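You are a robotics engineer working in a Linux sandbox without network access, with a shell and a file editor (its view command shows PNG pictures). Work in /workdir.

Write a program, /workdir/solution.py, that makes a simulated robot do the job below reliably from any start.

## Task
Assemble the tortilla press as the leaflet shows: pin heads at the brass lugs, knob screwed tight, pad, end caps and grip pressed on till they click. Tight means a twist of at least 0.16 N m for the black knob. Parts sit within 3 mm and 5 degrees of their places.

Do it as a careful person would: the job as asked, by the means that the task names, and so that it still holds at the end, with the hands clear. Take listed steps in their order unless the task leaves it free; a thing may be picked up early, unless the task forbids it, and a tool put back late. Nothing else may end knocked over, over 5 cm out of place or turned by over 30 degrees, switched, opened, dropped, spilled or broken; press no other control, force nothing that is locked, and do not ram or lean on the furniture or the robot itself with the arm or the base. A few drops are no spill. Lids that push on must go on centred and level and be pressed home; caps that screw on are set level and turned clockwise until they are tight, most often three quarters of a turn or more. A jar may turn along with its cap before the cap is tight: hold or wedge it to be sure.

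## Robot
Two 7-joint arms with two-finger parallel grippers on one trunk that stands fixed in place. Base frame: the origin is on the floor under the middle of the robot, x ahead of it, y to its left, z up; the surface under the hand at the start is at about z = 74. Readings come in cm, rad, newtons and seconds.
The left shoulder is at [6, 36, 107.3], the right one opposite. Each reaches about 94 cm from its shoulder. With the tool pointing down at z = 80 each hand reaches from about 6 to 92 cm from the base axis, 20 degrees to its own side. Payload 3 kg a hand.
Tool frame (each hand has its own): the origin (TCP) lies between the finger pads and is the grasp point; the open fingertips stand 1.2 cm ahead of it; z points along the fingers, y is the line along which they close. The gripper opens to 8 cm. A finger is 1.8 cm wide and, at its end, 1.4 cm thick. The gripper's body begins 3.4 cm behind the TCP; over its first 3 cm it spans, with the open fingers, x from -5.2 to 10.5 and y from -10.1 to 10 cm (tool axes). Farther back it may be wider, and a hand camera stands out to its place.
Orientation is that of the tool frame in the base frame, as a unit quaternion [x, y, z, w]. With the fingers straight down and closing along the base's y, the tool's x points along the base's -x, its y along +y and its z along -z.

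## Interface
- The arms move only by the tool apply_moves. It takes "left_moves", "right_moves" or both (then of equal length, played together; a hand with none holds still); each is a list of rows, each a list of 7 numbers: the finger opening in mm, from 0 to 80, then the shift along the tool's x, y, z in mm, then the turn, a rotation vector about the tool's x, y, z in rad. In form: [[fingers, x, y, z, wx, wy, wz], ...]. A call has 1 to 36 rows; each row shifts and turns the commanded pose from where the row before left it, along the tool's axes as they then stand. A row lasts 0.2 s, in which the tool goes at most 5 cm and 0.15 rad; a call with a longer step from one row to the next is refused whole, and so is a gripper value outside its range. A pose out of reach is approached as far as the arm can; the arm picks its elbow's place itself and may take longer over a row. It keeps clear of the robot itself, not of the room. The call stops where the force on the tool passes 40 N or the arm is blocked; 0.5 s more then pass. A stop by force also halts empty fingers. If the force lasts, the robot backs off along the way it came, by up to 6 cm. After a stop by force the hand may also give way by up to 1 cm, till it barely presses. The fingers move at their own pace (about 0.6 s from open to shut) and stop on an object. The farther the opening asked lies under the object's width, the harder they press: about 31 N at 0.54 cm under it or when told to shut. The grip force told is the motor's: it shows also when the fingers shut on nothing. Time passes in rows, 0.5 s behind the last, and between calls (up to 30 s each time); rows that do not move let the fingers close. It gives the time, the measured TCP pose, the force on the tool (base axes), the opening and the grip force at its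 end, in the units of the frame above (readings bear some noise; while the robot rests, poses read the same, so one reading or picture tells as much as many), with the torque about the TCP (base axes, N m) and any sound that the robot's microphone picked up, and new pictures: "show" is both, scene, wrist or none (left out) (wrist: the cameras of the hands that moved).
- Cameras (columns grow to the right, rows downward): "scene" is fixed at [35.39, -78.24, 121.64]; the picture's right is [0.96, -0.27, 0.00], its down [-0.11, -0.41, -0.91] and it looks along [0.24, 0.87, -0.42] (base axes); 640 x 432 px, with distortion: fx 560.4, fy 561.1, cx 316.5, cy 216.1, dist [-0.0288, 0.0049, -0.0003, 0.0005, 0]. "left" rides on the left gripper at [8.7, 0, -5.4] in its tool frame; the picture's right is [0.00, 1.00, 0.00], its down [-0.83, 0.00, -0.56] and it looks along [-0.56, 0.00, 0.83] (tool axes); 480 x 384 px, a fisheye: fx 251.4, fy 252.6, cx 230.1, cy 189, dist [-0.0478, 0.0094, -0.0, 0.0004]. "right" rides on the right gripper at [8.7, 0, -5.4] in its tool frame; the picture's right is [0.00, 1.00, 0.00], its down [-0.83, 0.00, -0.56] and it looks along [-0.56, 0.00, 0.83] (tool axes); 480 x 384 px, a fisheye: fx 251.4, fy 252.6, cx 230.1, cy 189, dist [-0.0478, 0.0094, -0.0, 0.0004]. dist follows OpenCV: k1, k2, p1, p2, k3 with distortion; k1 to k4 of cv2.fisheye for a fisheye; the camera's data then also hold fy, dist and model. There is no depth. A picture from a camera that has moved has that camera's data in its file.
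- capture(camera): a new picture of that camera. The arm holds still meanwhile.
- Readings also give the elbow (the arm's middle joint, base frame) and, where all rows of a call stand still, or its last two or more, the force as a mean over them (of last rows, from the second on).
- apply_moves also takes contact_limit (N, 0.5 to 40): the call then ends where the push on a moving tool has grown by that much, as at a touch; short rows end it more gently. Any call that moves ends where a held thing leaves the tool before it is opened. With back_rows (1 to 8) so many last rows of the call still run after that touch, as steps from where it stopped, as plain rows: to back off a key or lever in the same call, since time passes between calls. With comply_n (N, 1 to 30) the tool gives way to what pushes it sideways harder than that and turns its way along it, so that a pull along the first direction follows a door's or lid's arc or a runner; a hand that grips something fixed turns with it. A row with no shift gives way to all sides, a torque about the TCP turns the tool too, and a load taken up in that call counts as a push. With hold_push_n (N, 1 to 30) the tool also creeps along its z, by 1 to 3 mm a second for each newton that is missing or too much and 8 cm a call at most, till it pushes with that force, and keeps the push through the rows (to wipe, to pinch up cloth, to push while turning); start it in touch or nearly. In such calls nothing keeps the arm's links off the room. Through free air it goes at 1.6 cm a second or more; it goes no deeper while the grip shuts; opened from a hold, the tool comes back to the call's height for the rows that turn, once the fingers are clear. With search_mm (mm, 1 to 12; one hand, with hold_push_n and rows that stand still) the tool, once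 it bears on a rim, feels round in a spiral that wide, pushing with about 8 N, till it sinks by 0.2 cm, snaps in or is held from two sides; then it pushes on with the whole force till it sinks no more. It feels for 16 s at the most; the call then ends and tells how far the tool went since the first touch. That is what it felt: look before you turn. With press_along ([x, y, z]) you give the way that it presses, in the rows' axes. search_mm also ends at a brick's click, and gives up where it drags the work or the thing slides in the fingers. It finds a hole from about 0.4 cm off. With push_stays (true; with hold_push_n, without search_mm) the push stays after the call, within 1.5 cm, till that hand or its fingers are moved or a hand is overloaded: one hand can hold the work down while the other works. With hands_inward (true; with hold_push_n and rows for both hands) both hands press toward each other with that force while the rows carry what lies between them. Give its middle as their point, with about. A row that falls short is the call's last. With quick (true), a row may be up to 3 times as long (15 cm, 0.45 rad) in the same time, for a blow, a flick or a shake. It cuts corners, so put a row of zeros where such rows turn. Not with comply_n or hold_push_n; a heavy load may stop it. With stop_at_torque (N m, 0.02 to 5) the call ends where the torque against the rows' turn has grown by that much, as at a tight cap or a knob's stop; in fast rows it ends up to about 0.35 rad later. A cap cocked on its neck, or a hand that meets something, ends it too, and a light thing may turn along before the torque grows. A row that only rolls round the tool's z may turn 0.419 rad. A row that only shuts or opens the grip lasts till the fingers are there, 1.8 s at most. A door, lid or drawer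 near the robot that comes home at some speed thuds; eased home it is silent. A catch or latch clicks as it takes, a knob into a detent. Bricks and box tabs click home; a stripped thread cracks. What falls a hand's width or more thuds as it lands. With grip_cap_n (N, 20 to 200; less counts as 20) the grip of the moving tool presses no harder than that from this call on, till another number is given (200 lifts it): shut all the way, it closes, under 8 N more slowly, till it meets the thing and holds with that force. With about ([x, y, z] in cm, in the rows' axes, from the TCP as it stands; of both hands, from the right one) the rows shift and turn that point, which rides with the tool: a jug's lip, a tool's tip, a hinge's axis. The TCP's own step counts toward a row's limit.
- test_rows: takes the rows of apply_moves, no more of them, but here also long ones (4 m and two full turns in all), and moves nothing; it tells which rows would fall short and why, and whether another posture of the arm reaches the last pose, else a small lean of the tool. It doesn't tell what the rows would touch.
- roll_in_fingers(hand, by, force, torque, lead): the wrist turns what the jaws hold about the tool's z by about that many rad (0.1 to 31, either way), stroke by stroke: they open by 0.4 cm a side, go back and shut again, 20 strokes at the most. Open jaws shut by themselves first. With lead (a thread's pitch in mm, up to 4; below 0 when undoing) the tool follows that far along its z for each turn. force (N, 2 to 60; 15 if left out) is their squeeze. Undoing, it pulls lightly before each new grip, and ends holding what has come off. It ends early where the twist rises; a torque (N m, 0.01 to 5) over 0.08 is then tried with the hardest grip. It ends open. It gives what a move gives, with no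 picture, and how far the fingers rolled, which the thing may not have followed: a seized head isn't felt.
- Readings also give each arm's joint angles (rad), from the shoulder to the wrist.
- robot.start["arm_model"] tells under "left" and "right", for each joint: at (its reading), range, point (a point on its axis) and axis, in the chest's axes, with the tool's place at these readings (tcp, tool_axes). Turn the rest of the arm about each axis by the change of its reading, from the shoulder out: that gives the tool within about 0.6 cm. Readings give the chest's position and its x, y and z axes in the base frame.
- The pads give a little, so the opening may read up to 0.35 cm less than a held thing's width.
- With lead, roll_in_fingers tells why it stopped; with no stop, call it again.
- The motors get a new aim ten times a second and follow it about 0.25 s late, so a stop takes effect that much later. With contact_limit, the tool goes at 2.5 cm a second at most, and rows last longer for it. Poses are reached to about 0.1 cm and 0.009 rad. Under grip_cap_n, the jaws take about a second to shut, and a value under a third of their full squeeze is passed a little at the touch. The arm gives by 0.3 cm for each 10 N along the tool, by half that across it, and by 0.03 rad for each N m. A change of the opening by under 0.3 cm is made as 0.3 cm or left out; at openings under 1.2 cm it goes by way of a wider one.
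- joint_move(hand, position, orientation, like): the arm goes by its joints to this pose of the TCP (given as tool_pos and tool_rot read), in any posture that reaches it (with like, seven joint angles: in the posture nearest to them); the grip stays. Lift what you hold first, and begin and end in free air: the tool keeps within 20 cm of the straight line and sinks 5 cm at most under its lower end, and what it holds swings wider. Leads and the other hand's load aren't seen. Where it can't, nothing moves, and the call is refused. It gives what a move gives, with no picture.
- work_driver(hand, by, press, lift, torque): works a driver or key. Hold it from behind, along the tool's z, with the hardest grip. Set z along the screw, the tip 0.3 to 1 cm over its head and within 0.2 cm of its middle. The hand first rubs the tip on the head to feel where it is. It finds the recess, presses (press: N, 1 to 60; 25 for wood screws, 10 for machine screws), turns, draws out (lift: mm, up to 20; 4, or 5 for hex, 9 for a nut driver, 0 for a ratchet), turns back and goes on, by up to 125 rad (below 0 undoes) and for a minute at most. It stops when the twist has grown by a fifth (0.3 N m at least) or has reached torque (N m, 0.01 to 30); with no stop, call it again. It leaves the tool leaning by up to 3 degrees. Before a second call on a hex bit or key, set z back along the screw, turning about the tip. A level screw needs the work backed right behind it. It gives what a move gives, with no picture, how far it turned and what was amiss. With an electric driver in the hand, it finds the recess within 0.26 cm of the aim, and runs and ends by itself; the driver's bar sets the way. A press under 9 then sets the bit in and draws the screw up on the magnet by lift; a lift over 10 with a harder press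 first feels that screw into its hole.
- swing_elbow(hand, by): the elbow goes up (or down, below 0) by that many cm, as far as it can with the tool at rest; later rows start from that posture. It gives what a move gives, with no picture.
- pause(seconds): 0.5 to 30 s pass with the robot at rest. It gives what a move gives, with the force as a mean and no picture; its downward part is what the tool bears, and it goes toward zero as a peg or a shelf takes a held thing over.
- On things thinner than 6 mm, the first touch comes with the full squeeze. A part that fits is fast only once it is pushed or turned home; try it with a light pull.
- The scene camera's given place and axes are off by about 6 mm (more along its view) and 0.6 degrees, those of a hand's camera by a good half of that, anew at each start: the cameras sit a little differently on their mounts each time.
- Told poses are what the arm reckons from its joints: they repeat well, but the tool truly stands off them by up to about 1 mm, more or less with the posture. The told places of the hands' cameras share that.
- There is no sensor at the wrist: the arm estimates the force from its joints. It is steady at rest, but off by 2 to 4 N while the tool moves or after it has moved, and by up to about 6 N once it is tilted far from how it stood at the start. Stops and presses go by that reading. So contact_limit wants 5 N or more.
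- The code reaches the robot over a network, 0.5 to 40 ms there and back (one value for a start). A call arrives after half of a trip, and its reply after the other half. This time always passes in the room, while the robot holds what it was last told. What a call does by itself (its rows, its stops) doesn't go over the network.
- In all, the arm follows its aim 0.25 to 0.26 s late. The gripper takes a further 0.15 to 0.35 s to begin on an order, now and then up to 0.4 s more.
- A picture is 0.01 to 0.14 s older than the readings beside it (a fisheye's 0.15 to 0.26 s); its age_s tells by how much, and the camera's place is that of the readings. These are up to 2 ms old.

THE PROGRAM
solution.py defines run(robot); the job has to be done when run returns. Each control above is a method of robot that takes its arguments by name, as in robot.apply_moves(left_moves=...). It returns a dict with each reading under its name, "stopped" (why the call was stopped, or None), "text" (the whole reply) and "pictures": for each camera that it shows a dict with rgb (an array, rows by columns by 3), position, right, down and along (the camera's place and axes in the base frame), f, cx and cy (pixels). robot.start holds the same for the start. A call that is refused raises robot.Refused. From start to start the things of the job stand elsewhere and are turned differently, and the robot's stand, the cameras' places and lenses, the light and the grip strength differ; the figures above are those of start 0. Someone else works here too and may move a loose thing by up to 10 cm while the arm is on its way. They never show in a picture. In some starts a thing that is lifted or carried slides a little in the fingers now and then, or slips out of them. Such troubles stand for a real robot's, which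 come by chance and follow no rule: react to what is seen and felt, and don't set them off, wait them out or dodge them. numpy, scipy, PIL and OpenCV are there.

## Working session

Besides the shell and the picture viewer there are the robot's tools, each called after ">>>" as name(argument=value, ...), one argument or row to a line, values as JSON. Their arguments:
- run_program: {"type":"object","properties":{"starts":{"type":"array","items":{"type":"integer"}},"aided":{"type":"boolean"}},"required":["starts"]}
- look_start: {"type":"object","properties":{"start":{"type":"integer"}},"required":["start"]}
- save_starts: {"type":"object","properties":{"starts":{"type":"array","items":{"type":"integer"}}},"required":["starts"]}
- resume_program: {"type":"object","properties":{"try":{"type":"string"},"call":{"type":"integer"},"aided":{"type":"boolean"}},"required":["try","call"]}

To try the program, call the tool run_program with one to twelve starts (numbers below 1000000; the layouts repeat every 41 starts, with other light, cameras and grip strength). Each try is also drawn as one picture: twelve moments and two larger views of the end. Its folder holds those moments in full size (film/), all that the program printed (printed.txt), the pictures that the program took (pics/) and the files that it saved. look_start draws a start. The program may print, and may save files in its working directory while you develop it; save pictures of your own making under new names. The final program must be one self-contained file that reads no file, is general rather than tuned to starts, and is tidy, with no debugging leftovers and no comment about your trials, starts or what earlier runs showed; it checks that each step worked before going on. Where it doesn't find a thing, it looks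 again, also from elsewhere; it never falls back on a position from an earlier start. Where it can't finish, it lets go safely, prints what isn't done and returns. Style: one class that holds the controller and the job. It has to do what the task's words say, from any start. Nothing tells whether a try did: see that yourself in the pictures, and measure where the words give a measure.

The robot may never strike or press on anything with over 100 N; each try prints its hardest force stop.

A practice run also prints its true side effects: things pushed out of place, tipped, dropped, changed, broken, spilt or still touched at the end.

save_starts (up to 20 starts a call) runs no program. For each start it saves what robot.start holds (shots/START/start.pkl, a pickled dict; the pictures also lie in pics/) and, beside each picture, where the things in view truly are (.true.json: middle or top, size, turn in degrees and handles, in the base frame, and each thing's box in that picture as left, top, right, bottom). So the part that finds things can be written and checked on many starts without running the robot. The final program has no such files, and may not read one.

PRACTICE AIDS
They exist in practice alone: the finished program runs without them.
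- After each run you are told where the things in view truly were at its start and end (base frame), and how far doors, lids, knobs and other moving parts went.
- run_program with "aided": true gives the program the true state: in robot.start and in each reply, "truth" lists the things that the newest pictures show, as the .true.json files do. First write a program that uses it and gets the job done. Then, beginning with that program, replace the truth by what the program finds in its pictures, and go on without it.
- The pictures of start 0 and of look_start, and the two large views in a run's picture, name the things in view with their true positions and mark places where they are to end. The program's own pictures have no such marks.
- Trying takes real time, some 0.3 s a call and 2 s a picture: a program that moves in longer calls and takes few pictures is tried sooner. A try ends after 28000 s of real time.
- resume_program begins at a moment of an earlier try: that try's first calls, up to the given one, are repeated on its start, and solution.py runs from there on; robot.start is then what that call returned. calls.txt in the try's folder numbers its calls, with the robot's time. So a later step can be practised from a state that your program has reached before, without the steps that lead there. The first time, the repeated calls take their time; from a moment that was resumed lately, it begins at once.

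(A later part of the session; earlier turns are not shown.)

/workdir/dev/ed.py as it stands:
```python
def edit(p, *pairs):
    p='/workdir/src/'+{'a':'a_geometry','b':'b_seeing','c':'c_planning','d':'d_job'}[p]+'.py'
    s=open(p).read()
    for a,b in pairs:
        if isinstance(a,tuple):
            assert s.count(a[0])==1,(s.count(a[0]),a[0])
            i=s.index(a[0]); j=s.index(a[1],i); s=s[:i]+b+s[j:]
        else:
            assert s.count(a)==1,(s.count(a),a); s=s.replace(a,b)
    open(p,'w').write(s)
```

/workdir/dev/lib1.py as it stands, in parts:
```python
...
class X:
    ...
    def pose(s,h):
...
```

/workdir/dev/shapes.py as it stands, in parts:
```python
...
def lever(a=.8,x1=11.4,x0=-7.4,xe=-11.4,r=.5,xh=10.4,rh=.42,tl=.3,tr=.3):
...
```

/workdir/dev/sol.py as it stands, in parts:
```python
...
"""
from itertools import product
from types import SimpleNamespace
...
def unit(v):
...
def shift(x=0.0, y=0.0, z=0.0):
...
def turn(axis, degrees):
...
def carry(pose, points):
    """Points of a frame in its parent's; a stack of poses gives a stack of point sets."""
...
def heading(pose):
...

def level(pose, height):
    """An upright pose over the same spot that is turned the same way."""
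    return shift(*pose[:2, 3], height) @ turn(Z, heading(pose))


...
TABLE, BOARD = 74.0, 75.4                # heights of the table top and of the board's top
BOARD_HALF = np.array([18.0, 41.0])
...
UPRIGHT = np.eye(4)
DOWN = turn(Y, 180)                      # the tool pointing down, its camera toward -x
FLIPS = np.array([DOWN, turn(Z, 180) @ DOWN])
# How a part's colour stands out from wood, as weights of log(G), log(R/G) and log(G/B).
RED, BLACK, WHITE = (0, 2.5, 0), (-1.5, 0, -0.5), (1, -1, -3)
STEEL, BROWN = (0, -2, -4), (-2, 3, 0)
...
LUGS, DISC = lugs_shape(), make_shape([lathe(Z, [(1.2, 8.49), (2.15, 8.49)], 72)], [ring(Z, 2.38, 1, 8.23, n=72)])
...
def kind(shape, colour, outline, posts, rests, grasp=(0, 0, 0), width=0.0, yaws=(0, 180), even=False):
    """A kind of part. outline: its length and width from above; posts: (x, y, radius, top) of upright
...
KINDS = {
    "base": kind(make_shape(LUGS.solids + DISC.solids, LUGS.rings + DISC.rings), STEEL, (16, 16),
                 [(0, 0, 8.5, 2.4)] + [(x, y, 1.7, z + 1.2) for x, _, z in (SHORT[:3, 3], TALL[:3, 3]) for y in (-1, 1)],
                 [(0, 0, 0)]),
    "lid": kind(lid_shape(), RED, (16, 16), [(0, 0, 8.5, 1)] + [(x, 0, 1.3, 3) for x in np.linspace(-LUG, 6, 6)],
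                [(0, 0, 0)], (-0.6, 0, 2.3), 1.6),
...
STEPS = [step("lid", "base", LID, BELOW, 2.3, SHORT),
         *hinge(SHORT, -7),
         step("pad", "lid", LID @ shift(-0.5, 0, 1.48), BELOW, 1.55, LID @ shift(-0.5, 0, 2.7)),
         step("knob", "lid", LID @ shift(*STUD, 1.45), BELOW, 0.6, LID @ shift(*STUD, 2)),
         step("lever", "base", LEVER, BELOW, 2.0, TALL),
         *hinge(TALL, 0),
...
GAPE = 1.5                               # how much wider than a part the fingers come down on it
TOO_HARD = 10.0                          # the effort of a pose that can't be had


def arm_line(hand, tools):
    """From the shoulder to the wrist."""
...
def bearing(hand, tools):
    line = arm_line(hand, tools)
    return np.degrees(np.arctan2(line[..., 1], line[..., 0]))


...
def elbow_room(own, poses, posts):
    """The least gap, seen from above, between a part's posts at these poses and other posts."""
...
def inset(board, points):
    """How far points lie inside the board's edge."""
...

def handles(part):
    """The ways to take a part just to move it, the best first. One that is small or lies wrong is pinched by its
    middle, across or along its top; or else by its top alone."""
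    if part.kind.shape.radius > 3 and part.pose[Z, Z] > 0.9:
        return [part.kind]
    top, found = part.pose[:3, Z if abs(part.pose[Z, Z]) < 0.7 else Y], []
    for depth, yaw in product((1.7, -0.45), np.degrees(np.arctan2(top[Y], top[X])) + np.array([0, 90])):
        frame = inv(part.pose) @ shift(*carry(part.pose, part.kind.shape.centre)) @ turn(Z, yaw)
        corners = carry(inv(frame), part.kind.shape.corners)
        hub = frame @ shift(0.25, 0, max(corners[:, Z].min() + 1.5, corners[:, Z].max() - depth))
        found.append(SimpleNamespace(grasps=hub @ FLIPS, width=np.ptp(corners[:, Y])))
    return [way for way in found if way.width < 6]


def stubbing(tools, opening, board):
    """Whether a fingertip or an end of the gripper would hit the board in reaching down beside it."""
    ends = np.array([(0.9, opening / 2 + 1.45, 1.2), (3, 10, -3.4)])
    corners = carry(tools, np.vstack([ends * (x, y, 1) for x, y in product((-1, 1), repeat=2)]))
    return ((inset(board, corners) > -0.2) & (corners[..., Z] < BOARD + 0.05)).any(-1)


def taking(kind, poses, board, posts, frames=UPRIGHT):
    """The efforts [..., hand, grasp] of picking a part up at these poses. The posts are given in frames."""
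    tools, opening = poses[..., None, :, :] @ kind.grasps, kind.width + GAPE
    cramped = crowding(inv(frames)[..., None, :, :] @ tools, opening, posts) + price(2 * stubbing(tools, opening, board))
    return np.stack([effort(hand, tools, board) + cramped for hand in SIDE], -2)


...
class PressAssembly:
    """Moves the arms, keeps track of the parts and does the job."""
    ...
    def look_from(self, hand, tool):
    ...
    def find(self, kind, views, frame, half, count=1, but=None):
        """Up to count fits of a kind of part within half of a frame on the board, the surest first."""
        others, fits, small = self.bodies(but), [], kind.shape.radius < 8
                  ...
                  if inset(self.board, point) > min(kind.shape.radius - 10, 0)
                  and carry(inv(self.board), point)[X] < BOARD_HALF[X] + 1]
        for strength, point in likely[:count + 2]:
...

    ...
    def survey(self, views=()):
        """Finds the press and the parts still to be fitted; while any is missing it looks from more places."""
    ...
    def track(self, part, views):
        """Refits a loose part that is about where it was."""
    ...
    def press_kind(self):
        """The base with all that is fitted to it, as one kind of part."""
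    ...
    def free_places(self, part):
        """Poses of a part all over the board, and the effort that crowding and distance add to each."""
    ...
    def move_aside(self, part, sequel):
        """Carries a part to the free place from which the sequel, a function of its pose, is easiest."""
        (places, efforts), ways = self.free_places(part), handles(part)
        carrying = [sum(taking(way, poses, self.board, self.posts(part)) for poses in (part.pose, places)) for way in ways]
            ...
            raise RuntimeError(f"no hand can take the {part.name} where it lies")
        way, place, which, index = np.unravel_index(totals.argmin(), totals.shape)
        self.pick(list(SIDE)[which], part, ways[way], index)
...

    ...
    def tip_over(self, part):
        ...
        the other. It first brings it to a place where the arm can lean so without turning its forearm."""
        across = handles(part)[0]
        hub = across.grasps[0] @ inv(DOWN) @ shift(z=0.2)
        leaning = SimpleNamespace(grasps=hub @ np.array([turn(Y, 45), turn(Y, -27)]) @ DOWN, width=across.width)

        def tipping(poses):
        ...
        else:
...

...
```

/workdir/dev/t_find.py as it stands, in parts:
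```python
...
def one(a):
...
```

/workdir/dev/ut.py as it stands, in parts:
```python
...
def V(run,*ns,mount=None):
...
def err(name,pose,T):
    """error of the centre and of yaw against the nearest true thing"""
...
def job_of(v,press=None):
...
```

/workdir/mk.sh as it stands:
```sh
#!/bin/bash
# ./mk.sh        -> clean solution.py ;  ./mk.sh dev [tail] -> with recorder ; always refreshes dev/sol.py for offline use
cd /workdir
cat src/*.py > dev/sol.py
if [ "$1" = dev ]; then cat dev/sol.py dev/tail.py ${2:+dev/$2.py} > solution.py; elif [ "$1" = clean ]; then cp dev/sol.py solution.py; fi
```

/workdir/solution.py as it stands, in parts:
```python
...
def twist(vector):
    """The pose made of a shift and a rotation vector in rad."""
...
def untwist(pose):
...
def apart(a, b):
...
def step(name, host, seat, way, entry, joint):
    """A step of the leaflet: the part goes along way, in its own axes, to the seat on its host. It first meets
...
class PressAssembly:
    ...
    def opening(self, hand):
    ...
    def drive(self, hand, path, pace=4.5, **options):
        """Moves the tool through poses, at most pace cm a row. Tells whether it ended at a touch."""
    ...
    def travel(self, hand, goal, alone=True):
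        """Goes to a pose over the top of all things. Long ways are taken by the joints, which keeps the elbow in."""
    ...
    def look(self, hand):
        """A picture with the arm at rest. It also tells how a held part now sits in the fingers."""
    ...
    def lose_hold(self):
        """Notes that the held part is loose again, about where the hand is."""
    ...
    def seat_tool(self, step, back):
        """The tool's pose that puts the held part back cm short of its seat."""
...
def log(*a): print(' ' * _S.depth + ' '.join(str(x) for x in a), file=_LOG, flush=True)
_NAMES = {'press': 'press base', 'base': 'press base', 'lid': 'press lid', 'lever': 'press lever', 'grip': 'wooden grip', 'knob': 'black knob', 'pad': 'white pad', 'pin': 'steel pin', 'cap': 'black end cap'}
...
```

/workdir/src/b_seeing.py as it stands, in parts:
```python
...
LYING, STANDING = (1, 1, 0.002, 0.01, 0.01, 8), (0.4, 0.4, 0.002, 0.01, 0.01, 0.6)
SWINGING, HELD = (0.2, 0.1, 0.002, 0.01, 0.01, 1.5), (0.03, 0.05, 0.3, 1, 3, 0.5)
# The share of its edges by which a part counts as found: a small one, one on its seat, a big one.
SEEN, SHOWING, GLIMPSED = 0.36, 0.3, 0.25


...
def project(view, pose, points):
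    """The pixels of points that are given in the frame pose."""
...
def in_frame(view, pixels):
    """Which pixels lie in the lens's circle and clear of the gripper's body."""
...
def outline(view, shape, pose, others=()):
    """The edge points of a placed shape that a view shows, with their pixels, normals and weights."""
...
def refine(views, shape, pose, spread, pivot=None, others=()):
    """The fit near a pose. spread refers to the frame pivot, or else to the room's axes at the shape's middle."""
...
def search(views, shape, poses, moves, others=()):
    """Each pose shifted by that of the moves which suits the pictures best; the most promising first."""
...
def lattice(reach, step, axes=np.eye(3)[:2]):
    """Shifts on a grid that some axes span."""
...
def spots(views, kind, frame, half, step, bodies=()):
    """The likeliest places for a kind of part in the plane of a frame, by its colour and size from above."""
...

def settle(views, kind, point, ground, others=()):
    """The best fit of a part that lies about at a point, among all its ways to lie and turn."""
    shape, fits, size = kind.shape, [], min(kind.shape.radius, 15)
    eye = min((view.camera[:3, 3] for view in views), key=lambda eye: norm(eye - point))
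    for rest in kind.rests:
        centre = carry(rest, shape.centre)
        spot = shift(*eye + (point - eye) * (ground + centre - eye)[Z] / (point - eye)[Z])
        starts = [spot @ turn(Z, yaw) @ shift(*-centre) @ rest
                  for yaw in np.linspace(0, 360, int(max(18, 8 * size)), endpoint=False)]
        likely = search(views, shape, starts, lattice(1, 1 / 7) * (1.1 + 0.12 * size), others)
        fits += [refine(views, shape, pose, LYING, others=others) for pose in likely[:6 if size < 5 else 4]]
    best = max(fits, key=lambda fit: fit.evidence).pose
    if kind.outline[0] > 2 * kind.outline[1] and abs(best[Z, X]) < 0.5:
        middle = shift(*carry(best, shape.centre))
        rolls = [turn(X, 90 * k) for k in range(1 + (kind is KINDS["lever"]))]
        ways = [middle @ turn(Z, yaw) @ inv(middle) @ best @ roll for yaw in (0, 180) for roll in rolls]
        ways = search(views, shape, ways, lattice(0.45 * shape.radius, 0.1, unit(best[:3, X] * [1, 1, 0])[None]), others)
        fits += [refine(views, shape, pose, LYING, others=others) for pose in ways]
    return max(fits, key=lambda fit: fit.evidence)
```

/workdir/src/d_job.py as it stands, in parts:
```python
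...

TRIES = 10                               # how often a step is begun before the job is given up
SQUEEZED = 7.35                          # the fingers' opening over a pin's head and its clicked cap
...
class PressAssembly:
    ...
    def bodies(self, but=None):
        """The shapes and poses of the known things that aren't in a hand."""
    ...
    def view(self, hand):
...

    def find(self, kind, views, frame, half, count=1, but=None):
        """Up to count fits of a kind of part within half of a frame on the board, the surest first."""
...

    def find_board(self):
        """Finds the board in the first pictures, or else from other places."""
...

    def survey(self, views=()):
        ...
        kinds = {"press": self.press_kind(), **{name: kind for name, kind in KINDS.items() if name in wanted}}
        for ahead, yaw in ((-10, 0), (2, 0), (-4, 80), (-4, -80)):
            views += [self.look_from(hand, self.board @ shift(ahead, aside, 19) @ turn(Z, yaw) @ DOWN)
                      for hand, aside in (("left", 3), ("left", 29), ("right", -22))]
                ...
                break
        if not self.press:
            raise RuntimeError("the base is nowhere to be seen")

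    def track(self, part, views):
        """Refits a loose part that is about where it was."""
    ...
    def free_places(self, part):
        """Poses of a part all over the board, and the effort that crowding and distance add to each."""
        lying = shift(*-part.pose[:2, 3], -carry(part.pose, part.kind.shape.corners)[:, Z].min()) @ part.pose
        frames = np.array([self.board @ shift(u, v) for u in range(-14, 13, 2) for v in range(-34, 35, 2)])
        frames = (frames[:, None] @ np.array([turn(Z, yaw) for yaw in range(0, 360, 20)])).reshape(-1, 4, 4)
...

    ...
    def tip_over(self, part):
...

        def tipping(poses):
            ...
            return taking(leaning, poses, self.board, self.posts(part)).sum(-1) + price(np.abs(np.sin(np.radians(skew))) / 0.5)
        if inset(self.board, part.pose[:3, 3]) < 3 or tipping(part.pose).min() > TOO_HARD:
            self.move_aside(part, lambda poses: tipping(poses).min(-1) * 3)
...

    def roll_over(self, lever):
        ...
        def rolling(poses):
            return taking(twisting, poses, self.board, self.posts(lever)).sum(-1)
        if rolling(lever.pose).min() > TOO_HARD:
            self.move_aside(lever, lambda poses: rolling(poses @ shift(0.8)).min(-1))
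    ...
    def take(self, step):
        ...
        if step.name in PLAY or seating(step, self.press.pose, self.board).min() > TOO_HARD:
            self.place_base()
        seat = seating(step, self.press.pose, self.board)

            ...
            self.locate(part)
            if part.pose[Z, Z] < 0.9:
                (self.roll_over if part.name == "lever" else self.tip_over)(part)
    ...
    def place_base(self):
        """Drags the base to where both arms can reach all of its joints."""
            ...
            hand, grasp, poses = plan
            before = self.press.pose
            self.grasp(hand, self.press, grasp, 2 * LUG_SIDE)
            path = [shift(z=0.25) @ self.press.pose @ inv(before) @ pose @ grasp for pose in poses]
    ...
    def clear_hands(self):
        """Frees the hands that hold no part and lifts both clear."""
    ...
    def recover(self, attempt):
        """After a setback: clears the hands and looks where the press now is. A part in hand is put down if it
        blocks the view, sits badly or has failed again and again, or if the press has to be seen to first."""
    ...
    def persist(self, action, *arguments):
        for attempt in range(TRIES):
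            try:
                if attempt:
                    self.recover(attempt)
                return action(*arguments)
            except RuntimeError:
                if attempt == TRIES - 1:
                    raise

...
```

View /workdir/m0.png

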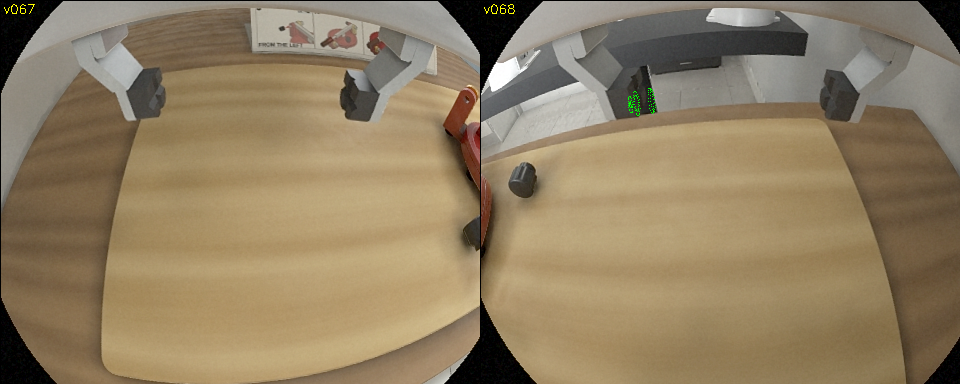

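```bash
cd /workdir; ./py - <<'E'
from ed import edit
edit('c',
(('def handles(part):','def stubbing('),
'''def pinches(part):
    """(hub, width, effort) for the ways to pinch a part, the best first: the fingers close along the hub's y. One
    that is small or lies wrong is pinched by its middle, across or along its top; or askew, or by its top alone."""
    if part.kind.shape.radius > 3 and part.pose[Z, Z] > 0.9:
        return [(part.kind.grasps[0] @ inv(DOWN), part.kind.width, 0)]
    top, found = part.pose[:3, Z if abs(part.pose[Z, Z]) < 0.7 else Y], []
    for depth, yaw in product((1.7, -0.45), (0, 90, 30, 60, 120, 150)):
        frame = inv(part.pose) @ shift(*carry(part.pose, part.kind.shape.centre))
        frame = frame @ turn(Z, np.degrees(np.arctan2(top[Y], top[X])) + yaw)
        corners = carry(inv(frame), part.kind.shape.corners)
        hub = frame @ shift(0.25, 0, max(corners[:, Z].min() + 1.5, corners[:, Z].max() - depth))
        found.append((hub, np.ptp(corners[:, Y]), 0.4 * (yaw > 0) + 0.8 * (depth < 0) + 1.2 * (yaw % 90 > 0)))
    return [(hub, width, extra) for hub, width, extra in found if width < 6]


def handles(part):
    """The ways to take a part just to move it. Off its middle, or leaning, the hand gets at it in tight places."""
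    slides = (0, -1.7, 1.3, -3.6, 2.8) if part.name in ("grip", "lever") else (0, -0.7, 0.4)
    return [SimpleNamespace(grasps=hub @ shift(slide, 0, -0.7) @ turn(Y, lean) @ shift(z=0.7 + abs(lean) / 120) @ FLIPS,
                            width=width, extra=extra + 0.5 * abs(slide) ** 0.5 + abs(lean) / 30)
            for hub, width, extra in pinches(part) for slide, lean in product(slides, (0, -20, 20, -40, 40))]


'''))
edit('d',
(('''        (places, efforts), ways = self.free_places(part), handles(part)''','''        way, place, which, index = np'''),
'''        (places, efforts), posts = self.free_places(part), self.posts(part)
        ways = sorted(handles(part), key=lambda way: way.extra + taking(way, part.pose, self.board, posts).min())[:6]
        totals = np.array([way.extra + sum(taking(way, poses, self.board, posts) for poses in (part.pose, places))
                           for way in ways]) + (efforts + sequel(places))[:, None, None]
        if not totals.size or totals.min() > TOO_HARD:
            raise RuntimeError(f"no hand can take the {part.name} where it lies")
'''),
('''        across = handles(part)[0]
        hub = across.grasps[0] @ inv(DOWN) @ shift(z=0.2)
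        leaning = SimpleNamespace(grasps=hub @ np.array([turn(Y, 45), turn(Y, -27)]) @ DOWN, width=across.width)
''','''        hub, width, _ = pinches(part)[0]
        leaning = SimpleNamespace(grasps=hub @ shift(z=0.2) @ np.array([turn(Y, 45), turn(Y, -27)]) @ DOWN, width=width)
'''),
('''                  and carry(inv(self.board), point)[X] < BOARD_HALF[X] + 1]''',
 '''                  and abs(carry(inv(self.board), point)[X] + 2) < BOARD_HALF[X] + 3]'''))
E
./mk.sh lib; cat > dev/t_cramp.py <<'E'
# how often can a part that fell close to the press be taken?
from ut import *
rng=np.random.default_rng(1)
board=shift(62,0,BOARD)
for k,st in enumerate(STEPS):
    if k==0: continue
    j=PressAssembly.__new__(PressAssembly); j.board=board; j.cradles=[]; j.loose=[]
    j.fitted=[SimpleNamespace(name=s.name,kind=s.kind,step=s,place=s.seat) for s in STEPS[:k]]
    pk=j.press_kind(); n=ok=old=0; bad=[]
    while n<int(sys.argv[1]):
        P=shift(rng.uniform(54,62),rng.uniform(-8,8),BOARD)@turn(Z,rng.choice([-1,1])*rng.uniform(25,130))
        j.press=SimpleNamespace(name='press',kind=pk,pose=P)
        rest=st.kind.rests[rng.integers(st.name=='pin',len(st.kind.rests)) if st.name!='grip' else 0]
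        loc=shift(*rng.uniform(-16,16,2))@turn(Z,rng.uniform(0,360))@rest
        c=carry(loc,st.kind.shape.points)
        inside=lambda g:any(((c@N.T-o)<g).all(1).any() for N,o in pk.shape.planes)
        if inside(0) or not inside(2.0) or np.hypot(*c[:,:2].T).min()<7 or inset(board,carry(P,c)).min()<0: continue
        part=SimpleNamespace(name=st.name,kind=st.kind,pose=P@loc); n+=1
        posts=j.posts(); H=handles(part); e=np.array([taking(w,part.pose,board,posts).min() for w in H])
        ok+=e.min()<10; old+=any(x<10 and w.extra in (0,.4,.8,1.2000000000000002) for x,w in zip(e,H))
        if e.min()>10: bad.append(np.round([*carry(loc,st.kind.shape.centre)[:2],heading(loc)]).astype(int).tolist())
    print(k,st.name,n,'old',old,'new',ok,bad[:7],flush=True)
E
time ./py dev/t_cramp.py 40
```

```text
1 pin 40 old 15 new 22 [[-13, 2, 77], [-9, 9, 159], [-2, 9, 10], [8, -5, 48], [-13, -2, 122], [-3, 9, 24], [6, 8, -40]]
2 cap 40 old 14 new 38 [[10, 4, 169], [9, -3, 53]]
3 pad 40 old 23 new 39 [[9, 4, 137]]
4 knob 40 old 23 new 39 [[-9, 4, 81]]
5 lever 40 old 15 new 28 [[8, 9, -17], [-13, -3, 107], [-10, -6, -34], [5, -10, -147], [14, -4, -140], [11, -6, 39], [7, -9, 16]]
6 pin 40 old 7 new 17 [[-7, 7, 27], [12, -5, -16], [12, -4, 1], [-12, -2, -70], [14, 2, -45], [1, 12, 102], [-9, 2, -103]]
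7 cap 40 old 6 new 36 [[8, 5, -136], [-10, -3, -116], [9, -4, -85], [9, 4, 175]]
8 grip 40 old 17 new 37 [[-7, -8, -16], [-9, 7, 34], [-10, 8, -137]]
real	0m22.932s
user	0m22.849s
sys	0m0.283s
```

```bash
cd /workdir; ./py - <<'E'
from ed import edit
edit('c',
('''    if part.kind.shape.radius > 3 and part.pose[Z, Z] > 0.9:
        return [(part.kind.grasps[0] @ inv(DOWN), part.kind.width, 0)]
''','''    if part.kind.shape.radius > 3 and part.pose[Z, Z] > 0.9:
        found = [(part.kind.grasps[0] @ inv(DOWN), part.kind.width, 0)]
        return found + PIN_PINCHES * (part.name == "pin")
'''),
('''TOO_HARD = 10.0                          # the effort of a pose that can't be had
''','''TOO_HARD = 10.0                          # the effort of a pose that can't be had
PIN_PINCHES = [(shift(2.2, 0, 0.75), 0.7, 1.0), (shift(4.2, 0, 0.95), 0.7, 1.2), (shift(2.3, 0, 0.75) @ turn(Z, 90), 6.8, 1.5),
               *((shift(-0.6, 0, 0.6) @ turn(Z, yaw), 1.7, 1.3) for yaw in (-35, 35))]
'''),
('''tools, opening = poses[..., None, :, :] @ kind.grasps, kind.width + GAPE''','''tools, opening = poses[..., None, :, :] @ kind.grasps, min(kind.width + GAPE, 8.0)'''))
E
./mk.sh lib;  ./py dev/t_cramp.py 60 | grep "pin\|lever"
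```

```text
1 pin 60 old 20 new 52 [[-2, 9, 10], [8, -5, 48], [-3, 9, 24], [7, 7, 152], [10, 2, -71], [-8, 8, 47], [5, 9, -16]]
5 lever 60 old 22 new 37 [[-8, 7, -143], [10, 7, -27], [2, 10, -24], [-4, 9, 15], [-14, 1, 92], [4, 11, -35], [-13, 5, 26]]
6 pin 60 old 13 new 52 [[-10, 1, -88], [-8, -5, -25], [-8, 6, 51], [-9, 6, -146], [-9, -6, 148], [13, -3, 44], [-12, 0, -93]]
```

```bash
cd /workdir; ./py - <<'E'
from ed import edit
import re
p='/workdir/src/b_seeing.py'; s=open(p).read(); s=s[:s.index('def settle(')]+'''def settle(views, kind, point, ground, others=()):
    """The best fit of a part that lies about at a point, among all its ways to lie and turn."""
    shape, fits, size = kind.shape, [], min(kind.shape.radius, 15)
    eye = views[0].camera[:3, 3]
    for rest in kind.rests:
        centre = carry(rest, shape.centre)
        spot = shift(*eye + (point - eye) * (ground + centre - eye)[Z] / (point - eye)[Z])
        starts = [spot @ turn(Z, yaw) @ shift(*-centre) @ rest
                  for yaw in np.linspace(0, 360, int(max(18, 8 * size)), endpoint=False)]
        likely = search(views, shape, starts, lattice(1, 1 / 7) * (1.1 + 0.12 * size), others)
        fits += [refine(views, shape, pose, LYING, others=others) for pose in likely[:6 if size < 5 else 4]]
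        if kind.outline[0] > 2 * kind.outline[1] and abs(rest[Z, X]) < 0.5:
            best = max(fits, key=lambda fit: fit.evidence).pose
            spot, along = shift(*carry(best, shape.centre)[:2], ground + centre[Z]), unit(best[:3, X] * [1, 1, 0])
            ways = [spot @ turn(Z, azimuth(along) + yaw) @ shift(*-centre) @ rest for yaw in (0, 180)]
            ways = search(views, shape, ways, lattice(0.45 * size, 0.1, along[None]), others)
            fits += [refine(views, shape, pose, LYING, others=others) for pose in ways]
    return max(fits, key=lambda fit: fit.evidence)


def prop_up(views, shape, pose, others):
    """The best fit of a part that looks about like a pose in the first view, but may lie higher or lower, and lean."""
    centre = carry(pose, shape.centre)
    ray = views[0].camera[:3, 3] - centre
    leans = [UPRIGHT] + [turn(Z, yaw) @ turn(X, tilt) @ turn(Z, -yaw) for yaw in range(0, 360, 45) for tilt in (9, 19)]
    starts = [shift(*centre + ray / ray[Z] * rise) @ lean @ turn(Z, yaw) @ shift(*-centre) @ pose
              for rise, lean, yaw in product(np.arange(-2.8, 2.2, 0.7), leans, (0, 180))]
    likely = search(views, shape, starts, lattice(1, 0.2) * (0.5 + 0.1 * shape.radius), others)
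    fits = [refine(views, shape, pose, LEANING, others=others) for pose in likely[:6]]
    return max((refine(views, shape, fit.pose, LEANING, others=others) for fit in fits), key=lambda fit: fit.evidence)
'''
open(p,'w').write(s)
edit('a',
('''def level(pose, height):''','''def azimuth(way):
    return np.degrees(np.arctan2(way[..., Y], way[..., X]))


def level(pose, height):'''),
('RED, BLACK, WHITE = (0, 2.5, 0), (-1.5, 0, -0.5), (1, -1, -3)','RED, BLACK, WHITE = (0, 2.5, 0), (-1.3, -1.3, -0.4), (1, -1, -3)'))
edit('b',
('''SWINGING, HELD = (0.2, 0.1, 0.002, 0.01, 0.01, 1.5), (0.03, 0.05, 0.3, 1, 3, 0.5)
# The share of its edges by which a part counts as found: a small one, one on its seat, a big one.
SEEN, SHOWING, GLIMPSED = 0.36, 0.3, 0.25''',
'''SWINGING, HELD = (0.2, 0.1, 0.002, 0.01, 0.01, 1.5), (0.03, 0.05, 0.3, 1, 3, 0.5)
LEANING = (1, 1, 0.7, 6, 6, 8)
# The share of its edges by which a part counts as found: beyond doubt, a small one, one on its seat, a big one.
PLAIN, SEEN, SHOWING, GLIMPSED = 0.45, 0.36, 0.3, 0.25'''))
edit('c',
('''    line = arm_line(hand, tools)
    return np.degrees(np.arctan2(line[..., 1], line[..., 0]))
''','''    return azimuth(arm_line(hand, tools))
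'''),
('''        frame = inv(part.pose) @ shift(*carry(part.pose, part.kind.shape.centre))
        frame = frame @ turn(Z, np.degrees(np.arctan2(top[Y], top[X])) + yaw)
''','''        frame = inv(part.pose) @ shift(*carry(part.pose, part.kind.shape.centre)) @ turn(Z, azimuth(top) + yaw)
'''),
('''    if part.kind.shape.radius > 3 and part.pose[Z, Z] > 0.9:''','''    if part.kind.shape.radius > 3 and right_side_up(part):'''),
('''def pinches(part):''','''def rest_of(part):
    """The way to lie flat that is nearest to how a part lies or leans."""
    return max(part.kind.rests, key=lambda rest: rest[Z, :3] @ part.pose[Z, :3])


def right_side_up(part):
    return rest_of(part)[Z, Z] > 0.9


def lies_flat(part, board):
    """Whether a part lies level on the board, well inside its edge."""
    rest = rest_of(part)
    return (rest[Z, :3] @ part.pose[Z, :3] > 0.995 and abs(part.pose[Z, 3] - BOARD - rest[Z, 3]) < 0.5
            and inset(board, carry(part.pose, part.kind.shape.centre)) > 1.5)


def pinches(part):'''))
edit('d',
(('''    def find(self, kind, views''','''    def find_board(self):'''),
'''    def sightings(self, kind, views, frame, half, height, masks):
        """The spots at a height over the table where the views show a kind of part's colour: their strength,
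        their place and the two nearest views of one hand."""
        frame = level(frame, height + min(carry(kind.rests[0], kind.shape.centre)[Z], 2.4))
        for strength, point in spots(views, kind, frame, half, 0.25 if kind.shape.radius < 8 else 0.45, masks):
            showing = sorted((view for view in views if in_frame(view, project(view, UPRIGHT, point))),
                             key=lambda view: norm(view.camera[:3, 3] - point))
            if strength > 0.4 and showing and on_table(self.board, point, kind):
                yield min(strength, 1.3), point, [view for view in showing if view.hand == showing[0].hand][:2]

    def find(self, kind, views, frame, half, count=1, but=None):
        """Up to count fits of a kind of part within half of a frame, the surest first. A part that doesn't plainly
        lie flat may have fallen onto the press, or lean on something."""
        others, found = self.bodies(but), []
        for strength, point, nearest in islice(self.sightings(kind, views, frame, half, BOARD, others), count + 2):
            fit = settle(nearest, kind, point, BOARD if inset(self.board, point) > 0 else TABLE, others)
            if fit.share > (SEEN if kind.shape.radius < 8 else GLIMPSED):
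                found.append((fit.share * strength, fit))
        if self.press not in (None, but) and sum(fit.share > PLAIN for _, fit in found) < count:
            masks = [(LUGS, self.press.pose), *others[1:]] + [
                (part.kind.shape, self.press.pose @ part.place) for part in self.fitted[1:]]
            near = (sighting for sighting in self.sightings(kind, views, frame, half, BOARD + 3, masks)
                    if elbow_room(np.zeros((1, 4)), shift(*sighting[1]), self.posts(but)) < kind.shape.radius)
            for strength, point, nearest in islice(near, count + 1):
                fit = prop_up(nearest, kind.shape, settle(nearest[:1], kind, point, BOARD + 3, others).pose, others)
                if fit.share > SEEN:
                    found.append((0.8 * fit.share * strength, fit))
        fits = []
        for _, fit in sorted(found, key=lambda pair: -pair[0]):
            if all(norm(carry(fit.pose - other.pose, kind.shape.centre)) > 1.5 for other in fits):
                fits.append(fit)
        return fits[:count]

'''),
('''        lying = shift(*-part.pose[:2, 3], -carry(part.pose, part.kind.shape.corners)[:, Z].min()) @ part.pose
''','''        lying = shift(z=-carry(rest_of(part), part.kind.shape.corners)[:, Z].min()) @ rest_of(part)
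'''),
('''            raise RuntimeError(f"no hand can take the {part.name} where it lies")''',
'''            self.place_base()
            raise RuntimeError(f"no hand can take the {part.name} where it lies")'''),
('''        if inset(self.board, part.pose[:3, 3]) < 3 or tipping(part.pose).min() > TOO_HARD:''',
 '''        if not lies_flat(part, self.board) or tipping(part.pose).min() > TOO_HARD:'''),
('''        if rolling(lever.pose).min() > TOO_HARD:''','''        if not lies_flat(lever, self.board) or rolling(lever.pose).min() > TOO_HARD:'''),
('''            if part.pose[Z, Z] < 0.9:''','''            if not right_side_up(part):'''),
('''        if not self.press:
            raise RuntimeError("the base is nowhere to be seen")
''','''        if not self.press:
            self.press = known
            raise RuntimeError("the base is nowhere to be seen")
'''),
('''        for ahead, yaw in ((-10, 0), (2, 0), (-4, 80), (-4, -80)):
''','''        known = self.press
        for ahead, yaw in ((-10, 0), (2, 0), (-4, 80), (-4, -80)):
'''),
(('''        """After a setback: clears the hands''','''        before = self.press.pose
        if self.held and'''),
'''        """After a setback: looks where the press now is. A part in hand is put down if it blocks the view, sits
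        badly or has failed again and again, or if the press has to be seen to first."""
'''),
(('''        for attempt in range(TRIES):
            try:''','''                return action(*arguments)'''),
'''        for attempt in range(TRIES):
            try:
                if attempt:
                    self.clear_hands()
                if attempt and self.press:
                    with suppress(RuntimeError):
                        self.recover(attempt)
'''),
('TRIES = 10 ','TRIES = 16 '))
edit('a',('from itertools import product','from contextlib import suppress\nfrom itertools import islice, product'))
edit('c',('''def rest_of(part):''','''def on_table(board, point, kind):
    """Whether a kind of part could lie at a point: before the leaflet and, if it is big, on the board."""
    return abs(carry(inv(board), point)[X] + 2) < BOARD_HALF[X] + 3 and inset(board, point) > min(kind.shape.radius - 12, 0)


def rest_of(part):'''))
E
grep -n "self.press not in" src/d_job.py; ./mk.sh lib; time ./py dev/t_find.py knob,pad,cap,pin,grip,lever,lid "035*"
```

```text
175:        if self.press not in (None, but) and sum(fit.share > PLAIN for _, fit in found) < count:
143 ok of 144
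035_start11 pin v70 none (old None)
real	1m38.295s
user	3m11.125s
sys	0m1.014s
```

```bash
cd /workdir; ./py - <<'E'
from ed import edit
edit('d',
('if self.press not in (None, but) and sum(','if self.press and self.press is not but and sum('),
(('''        kinds = {"press": self.press_kind()''','''    def track(self, part, views):'''),
'''        names = sorted(set(wanted), key=lambda name: (-np.prod(KINDS[name].outline), name))
        for ahead, yaw in ((-10, 0), (2, 0), (-4, 80), (-4, -80)):
            views += [self.look_from(hand, self.board @ shift(ahead, aside, 19) @ turn(Z, yaw) @ DOWN)
                      for hand, aside in (("left", 3), ("left", 29), ("right", -22))]
            self.loose, press = [], self.press_kind()
            for fit in self.find(press, views, self.board, BOARD_HALF + 10, but=self.press):
                self.press = SimpleNamespace(name="press", kind=press, pose=fit.pose)
            for name in names:
                fits = self.find(KINDS[name], views, self.board, BOARD_HALF + 10, wanted.count(name))
                self.loose += [SimpleNamespace(name=name, kind=KINDS[name], pose=fit.pose) for fit in fits]
            if self.press and len(self.loose) == len(wanted):
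                return
        if not self.press:
            raise RuntimeError("the base is nowhere to be seen")

'''))
edit('c',
('''    """How near tool poses come to the arm's limits, to the other arm and to the leaflet, which leans away
    behind the board."""''','''    """How near tool poses come to the arm's limits, to the other arm, to the wall at the board's left and to the
    leaflet, which leans away behind the board."""'''),
('''(wanted - between) / 5, (overhang + 2) / 2.5)''','''(wanted - between) / 5, (overhang + 2) / 2.5, (balls[..., Y].max(-1) - 53) / 4)'''))
E
./mk.sh lib; cat > dev/t_survey.py <<'E'
# first survey round on recorded views
from ut import *
from multiprocessing import Pool
def one(d):
    vs=V(d,1,2,3,4,5); j=job_of(vs[4]); j.press=None; j.fitted=[]; j.loose=[]; it=iter(vs[2:]); T={}
    for v in vs:
        for t in v.truth: T[t['name'],round(t['centre'][0]),round(t['centre'][1])]=t
    j.look_from=lambda h,t: next(it); t0=time.time()
    try: j.survey(vs[:2]); r=''
    except StopIteration: r='MORE'
    bad=[]
    for p in [j.press]+j.loose:
        e,dy,t=err('base' if p.name=='press' else p.name,p.pose,list(T.values()))
        if e is None or norm(e[:2])>.6 or (abs(e[2])>.15 and p.name!='press') or (p.name in('press','lid','lever','pin') and abs(dy)>5): bad.append((p.name,e,dy))
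    return '%s %s n%d %.0fs %s'%(d,r,len(j.loose),time.time()-t0,bad) if r or bad else '%.0f'%(time.time()-t0)
with Pool(2) as p: print(' '.join(r+('\n' if len(r)>3 else '') for r in p.map(one,[d.split('/')[-1] for d in sorted(glob.glob('/workdir/runs/'+sys.argv[1]))])))
E
time ./py dev/t_survey.py "03[235]*"
```

```text
032_start0  n9 17s [('pin', array([-0.03, -0.16, -0.  ]), np.float64(179.69583653812708)), ('pin', array([-0.  , -0.22, -0.  ]), np.float64(176.0224296373773))]
 032_start1  n9 17s [('pin', array([ 0.02, -0.14, -0.  ]), np.float64(178.3122921091965)), ('pin', array([ 0.04, -0.2 , -0.  ]), np.float64(179.23955034858352))]
 032_start12  n9 18s [('pin', array([-0.  ,  0.07,  0.  ]), np.float64(179.863819631267)), ('pin', array([-0.17,  0.15,  0.  ]), np.float64(177.7673066178902))]
 032_start14  n9 18s [('pin', array([-0.06, -0.08, -0.  ]), np.float64(179.70924678896057)), ('pin', array([ 0.53, -0.16, -0.93]), np.float64(174.7433801854021))]
 032_start20  n9 17s [('pin', array([-0.02, -0.01, -0.  ]), np.float64(-179.87308057172186)), ('pin', array([ 0.1 ,  0.04, -0.  ]), np.float64(178.18334859304366))]
 032_start22  n9 18s [('pin', array([ 0.04,  0.07, -0.  ]), np.float64(179.63348894106264)), ('pin', array([ 0.11,  0.08, -0.  ]), np.float64(178.7693475194099))]
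 032_start27  n9 20s [('pin', array([ 0.16, -0.13, -0.  ]), np.float64(-179.33963752694098)), ('pin', array([ 0.23, -0.15, -0.  ]), np.float64(-179.41833565581766))]
 032_start3  n9 17s [('pin', array([-0.02, -0.09, -0.  ]), np.float64(179.39223355314465)), ('pin', array([-0.05, -0.09, -0.  ]), np.float64(177.84288603691016))]
 032_start33  n9 24s [('pin', array([-0.12, -0.04, -0.  ]), np.float64(179.35099618248955)), ('pin', array([-0.06, -0.06, -0.  ]), np.float64(-178.39509772553487))]
 032_start38  n9 23s [('pin', array([-0.03, -0.11, -0.  ]), np.float64(178.95302540280318)), ('pin', array([-0.03, -0.14,  0.  ]), np.float64(179.58794247462305))]
 032_start5  n9 19s [('pin', array([ 0.22, -0.1 , -0.93]), np.float64(176.91834121010464)), ('pin', array([-0.07, -0.1 , -0.  ]), np.float64(-179.52100455272404))]
 032_start9  n9 20s [('pin', array([ 0.16, -0.  , -0.  ]), np.float64(179.64467757596287)), ('pin', array([ 0.22, -0.06,  0.  ]), np.float64(-179.86567633927342))]
 033_start12  n9 17s [('pin', array([-0. ,  0.1, -0. ]), np.float64(179.6629034787631)), ('pin', array([-0.05,  0.17, -0.  ]), np.float64(-179.32371423471452))]
 033_start2  n9 19s [('pin', array([-0.03,  0.01, -0.  ]), np.float64(179.89284637684136)), ('pin', array([-0.01, -0.08, -0.  ]), np.float64(179.0699197446071))]
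 033_start20  n9 18s [('pin', array([-0.01, -0.01,  0.  ]), np.float64(-179.8949821023494)), ('pin', array([0.01, 0.05, 0.  ]), np.float64(178.87863922063656))]
 033_start22  n9 21s [('knob', array([-0.11,  0.82, -1.41]), np.float64(59.99365717518231)), ('pin', array([ 0.01,  0.09, -0.  ]), np.float64(-179.92040711019672)), ('pin', array([ 0.05,  0.09, -0.  ]), np.float64(178.254128690715))]
 033_start33  n9 26s [('pin', array([ 0.18, -0.1 , -0.93]), np.float64(178.21863493535045)), ('pin', array([-0.02, -0.05, -0.  ]), np.float64(-177.2823099384138))]
 033_start35  n9 17s [('pin', array([-0.01,  0.05,  0.  ]), np.float64(179.94772880718494)), ('pin', array([-0.01,  0.01,  0.  ]), np.float64(-178.96836149145764))]
 033_start36  n9 14s [('pin', array([-0.05, -0.12, -0.  ]), np.float64(-179.25133159261077)), ('pin', array([-0.08, -0.22, -0.  ]), np.float64(-179.70755563380567))]
 033_start4  n9 16s [('pin', array([ 0.05, -0.18, -0.  ]), np.float64(178.53692985038555)), ('pin', array([ 0.07, -0.18, -0.  ]), np.float64(179.0185878551411))]
 033_start6  n9 18s [('pin', array([ 0.06, -0.14, -0.  ]), np.float64(179.9120705100899)), ('pin', array([ 0.15, -0.17, -0.  ]), np.float64(178.0643619463795))]
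 033_start7  n9 14s [('pin', array([ 0.17, -0.03,  0.  ]), np.float64(179.37400424829787)), ('pin', array([ 0.19, -0.09,  0.  ]), np.float64(179.00209480376918))]
 033_start8  n9 19s [('pin', array([-0.03, -0.11,  0.  ]), np.float64(-178.24401229064102)), ('pin', array([ 0.26, -0.07, -0.93]), np.float64(168.3613479289118))]
 033_start9  n9 18s [('pin', array([ 0.13, -0.01, -0.  ]), np.float64(179.80842127490854)), ('pin', array([ 0.15, -0.05,  0.  ]), np.float64(179.8857920341494))]
 035_start1  n9 15s [('pin', array([-0.01, -0.08, -0.  ]), np.float64(177.76985823648232)), ('pin', array([-0.01, -0.17, -0.  ]), np.float64(179.787971416471))]
 035_start10  n9 14s [('pin', array([-0.02, -0.06, -0.  ]), np.float64(-179.6668683817138)), ('pin', array([ 0.02, -0.07, -0.  ]), np.float64(178.70947562301842))]
 035_start11  n9 19s [('pin', array([ 0.06,  0.02, -0.  ]), np.float64(-179.4687547422376)), ('pin', array([ 0.08,  0.01, -0.  ]), np.float64(-179.8875331544898))]
 035_start13  n9 17s [('pin', array([0.03, 0.12, 0.  ]), np.float64(179.256062967812)), ('pin', array([0.08, 0.06, 0.  ]), np.float64(178.42990342661818))]
 035_start15  n9 18s [('pin', array([-0.13, -0.12, -0.  ]), np.float64(-179.97794079825007)), ('pin', array([-0.1 , -0.08, -0.  ]), np.float64(-179.8297457508329))]
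 035_start16  n9 20s [('pin', array([ 0.02, -0.11,  0.  ]), np.float64(179.5527964956488)), ('pin', array([ 0.01, -0.09,  0.  ]), np.float64(178.9628308144471))]
 035_start17  n9 16s [('pin', array([-0.05, -0.08,  0.  ]), np.float64(-179.68134978176425)), ('pin', array([ 0.09, -0.15, -0.  ]), np.float64(179.44249676571957))]
 035_start33  n9 18s [('pin', array([-0.1 , -0.07, -0.  ]), np.float64(179.94799523230665)), ('pin', array([-0.1 , -0.04, -0.  ]), np.float64(-179.77808122274493))]
 035_start35  n9 17s [('pin', array([0.02, 0.05, 0.  ]), np.float64(-179.17396268293533)), ('pin', array([0.07, 0.01, 0.  ]), np.float64(-178.97261272845878))]
 035_start36  n9 15s [('pin', array([-0.07, -0.13, -0.  ]), np.float64(-179.6717220740258)), ('pin', array([-0.07, -0.24, -0.  ]), np.float64(179.9965128470688))]
 035_start4  n9 16s [('pin', array([ 0.02, -0.18, -0.  ]), np.float64(179.9111252763173)), ('pin', array([ 0.08, -0.17,  0.  ]), np.float64(178.90342570738568))]
 035_start7  n9 19s [('pin', array([ 0.12, -0.02,  0.  ]), np.float64(-179.31563433536485)), ('pin', array([ 0.2 , -0.06,  0.  ]), np.float64(177.58078672013107))]

real	5m47.503s
user	10m48.413s
sys	0m0.693s
```

```bash
cd /workdir; ./py - <<'E'
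from ed import edit
edit('d',
('''            fit = settle(nearest, kind, point, BOARD if inset(self.board, point) > 0 else TABLE, others)
''','''            grounds = [BOARD] * int(inset(self.board, point) > -1.5) + [TABLE] * int(inset(self.board, point) < 1.5)
            fit = max((settle(nearest, kind, point, ground, others) for ground in grounds), key=lambda fit: fit.evidence)
'''),
('''                    if elbow_room(np.zeros((1, 4)), shift(*sighting[1]), self.posts(but)) < kind.shape.radius)''',
 '''                    if min(elbow_room(np.zeros((1, 4)), shift(*sighting[1]), self.posts(but)),
                           abs(inset(self.board, sighting[1]))) < kind.shape.radius)'''))
E
cat > dev/x_drop.py <<'E'

# deliberate drops on the way to the joint (practice of the recovery only)
_line_up = PressAssembly.line_up; _D = SimpleNamespace(done=set(), rng=None)
DROP = globals().get('DROP', range(9))
def _dropping(self, step):
    k = len(self.fitted)
    if k in DROP and k not in _D.done:
        _D.done.add(k)
        if _D.rng is None: _D.rng = np.random.default_rng(int(self.board[0, 3] * 1000))
        hand = self.held.hand; a = self.aim[hand]; b = self.seat_tool(step, 0)
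        for f in np.arange(0, 1.01, .02):
            P = a @ twist(untwist(inv(a) @ b) * f)
            if apart(P, self.press.pose) < (_D.__dict__.setdefault(str(k), _D.rng.uniform(9, 17) if k == 0 else _D.rng.uniform(7, 15))): break
        low = carry(self.held.hold, self.held.part.kind.shape.corners)[:, Z].max()
        P = shift(z=BOARD + 11 + low - P[Z, 3]) @ P; way = unit((b - a)[:3, 3] * [1, 1, 0])
        self.travel(hand, shift(*-way * 3) @ P)
        self.fingers[hand] = self.opening(hand) + 1.5
        log('TESTDROP', step.name, 'from', (inv(self.press.pose) @ P)[:2, 3])
        try: self.drive(hand, [shift(*way * 2) @ P], 1.3)
        except RuntimeError: pass
        self.lose_hold(); self.drive(hand, [self.aim[hand]] * 5); self.look(hand)
        for t in _S.truth or []:
            if t['name'] == _NAMES[step.name]: log('LANDED', step.name, carry(inv(self.press.pose), t['centre']), 'tilt', t['tilt'])
        raise RuntimeError('test drop')
    return _line_up(self, step)
PressAssembly.line_up = _dropping
TRIES = 8
E
echo 'DROP = range(1, 9)' | cat - dev/x_drop.py > dev/x_drop1.py; sed -i '1i\\' dev/x_drop1.py; ./mk.sh dev x_drop1; python3 -c "import ast;ast.parse(open('solution.py').read())"
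```

```text
(no output)
```

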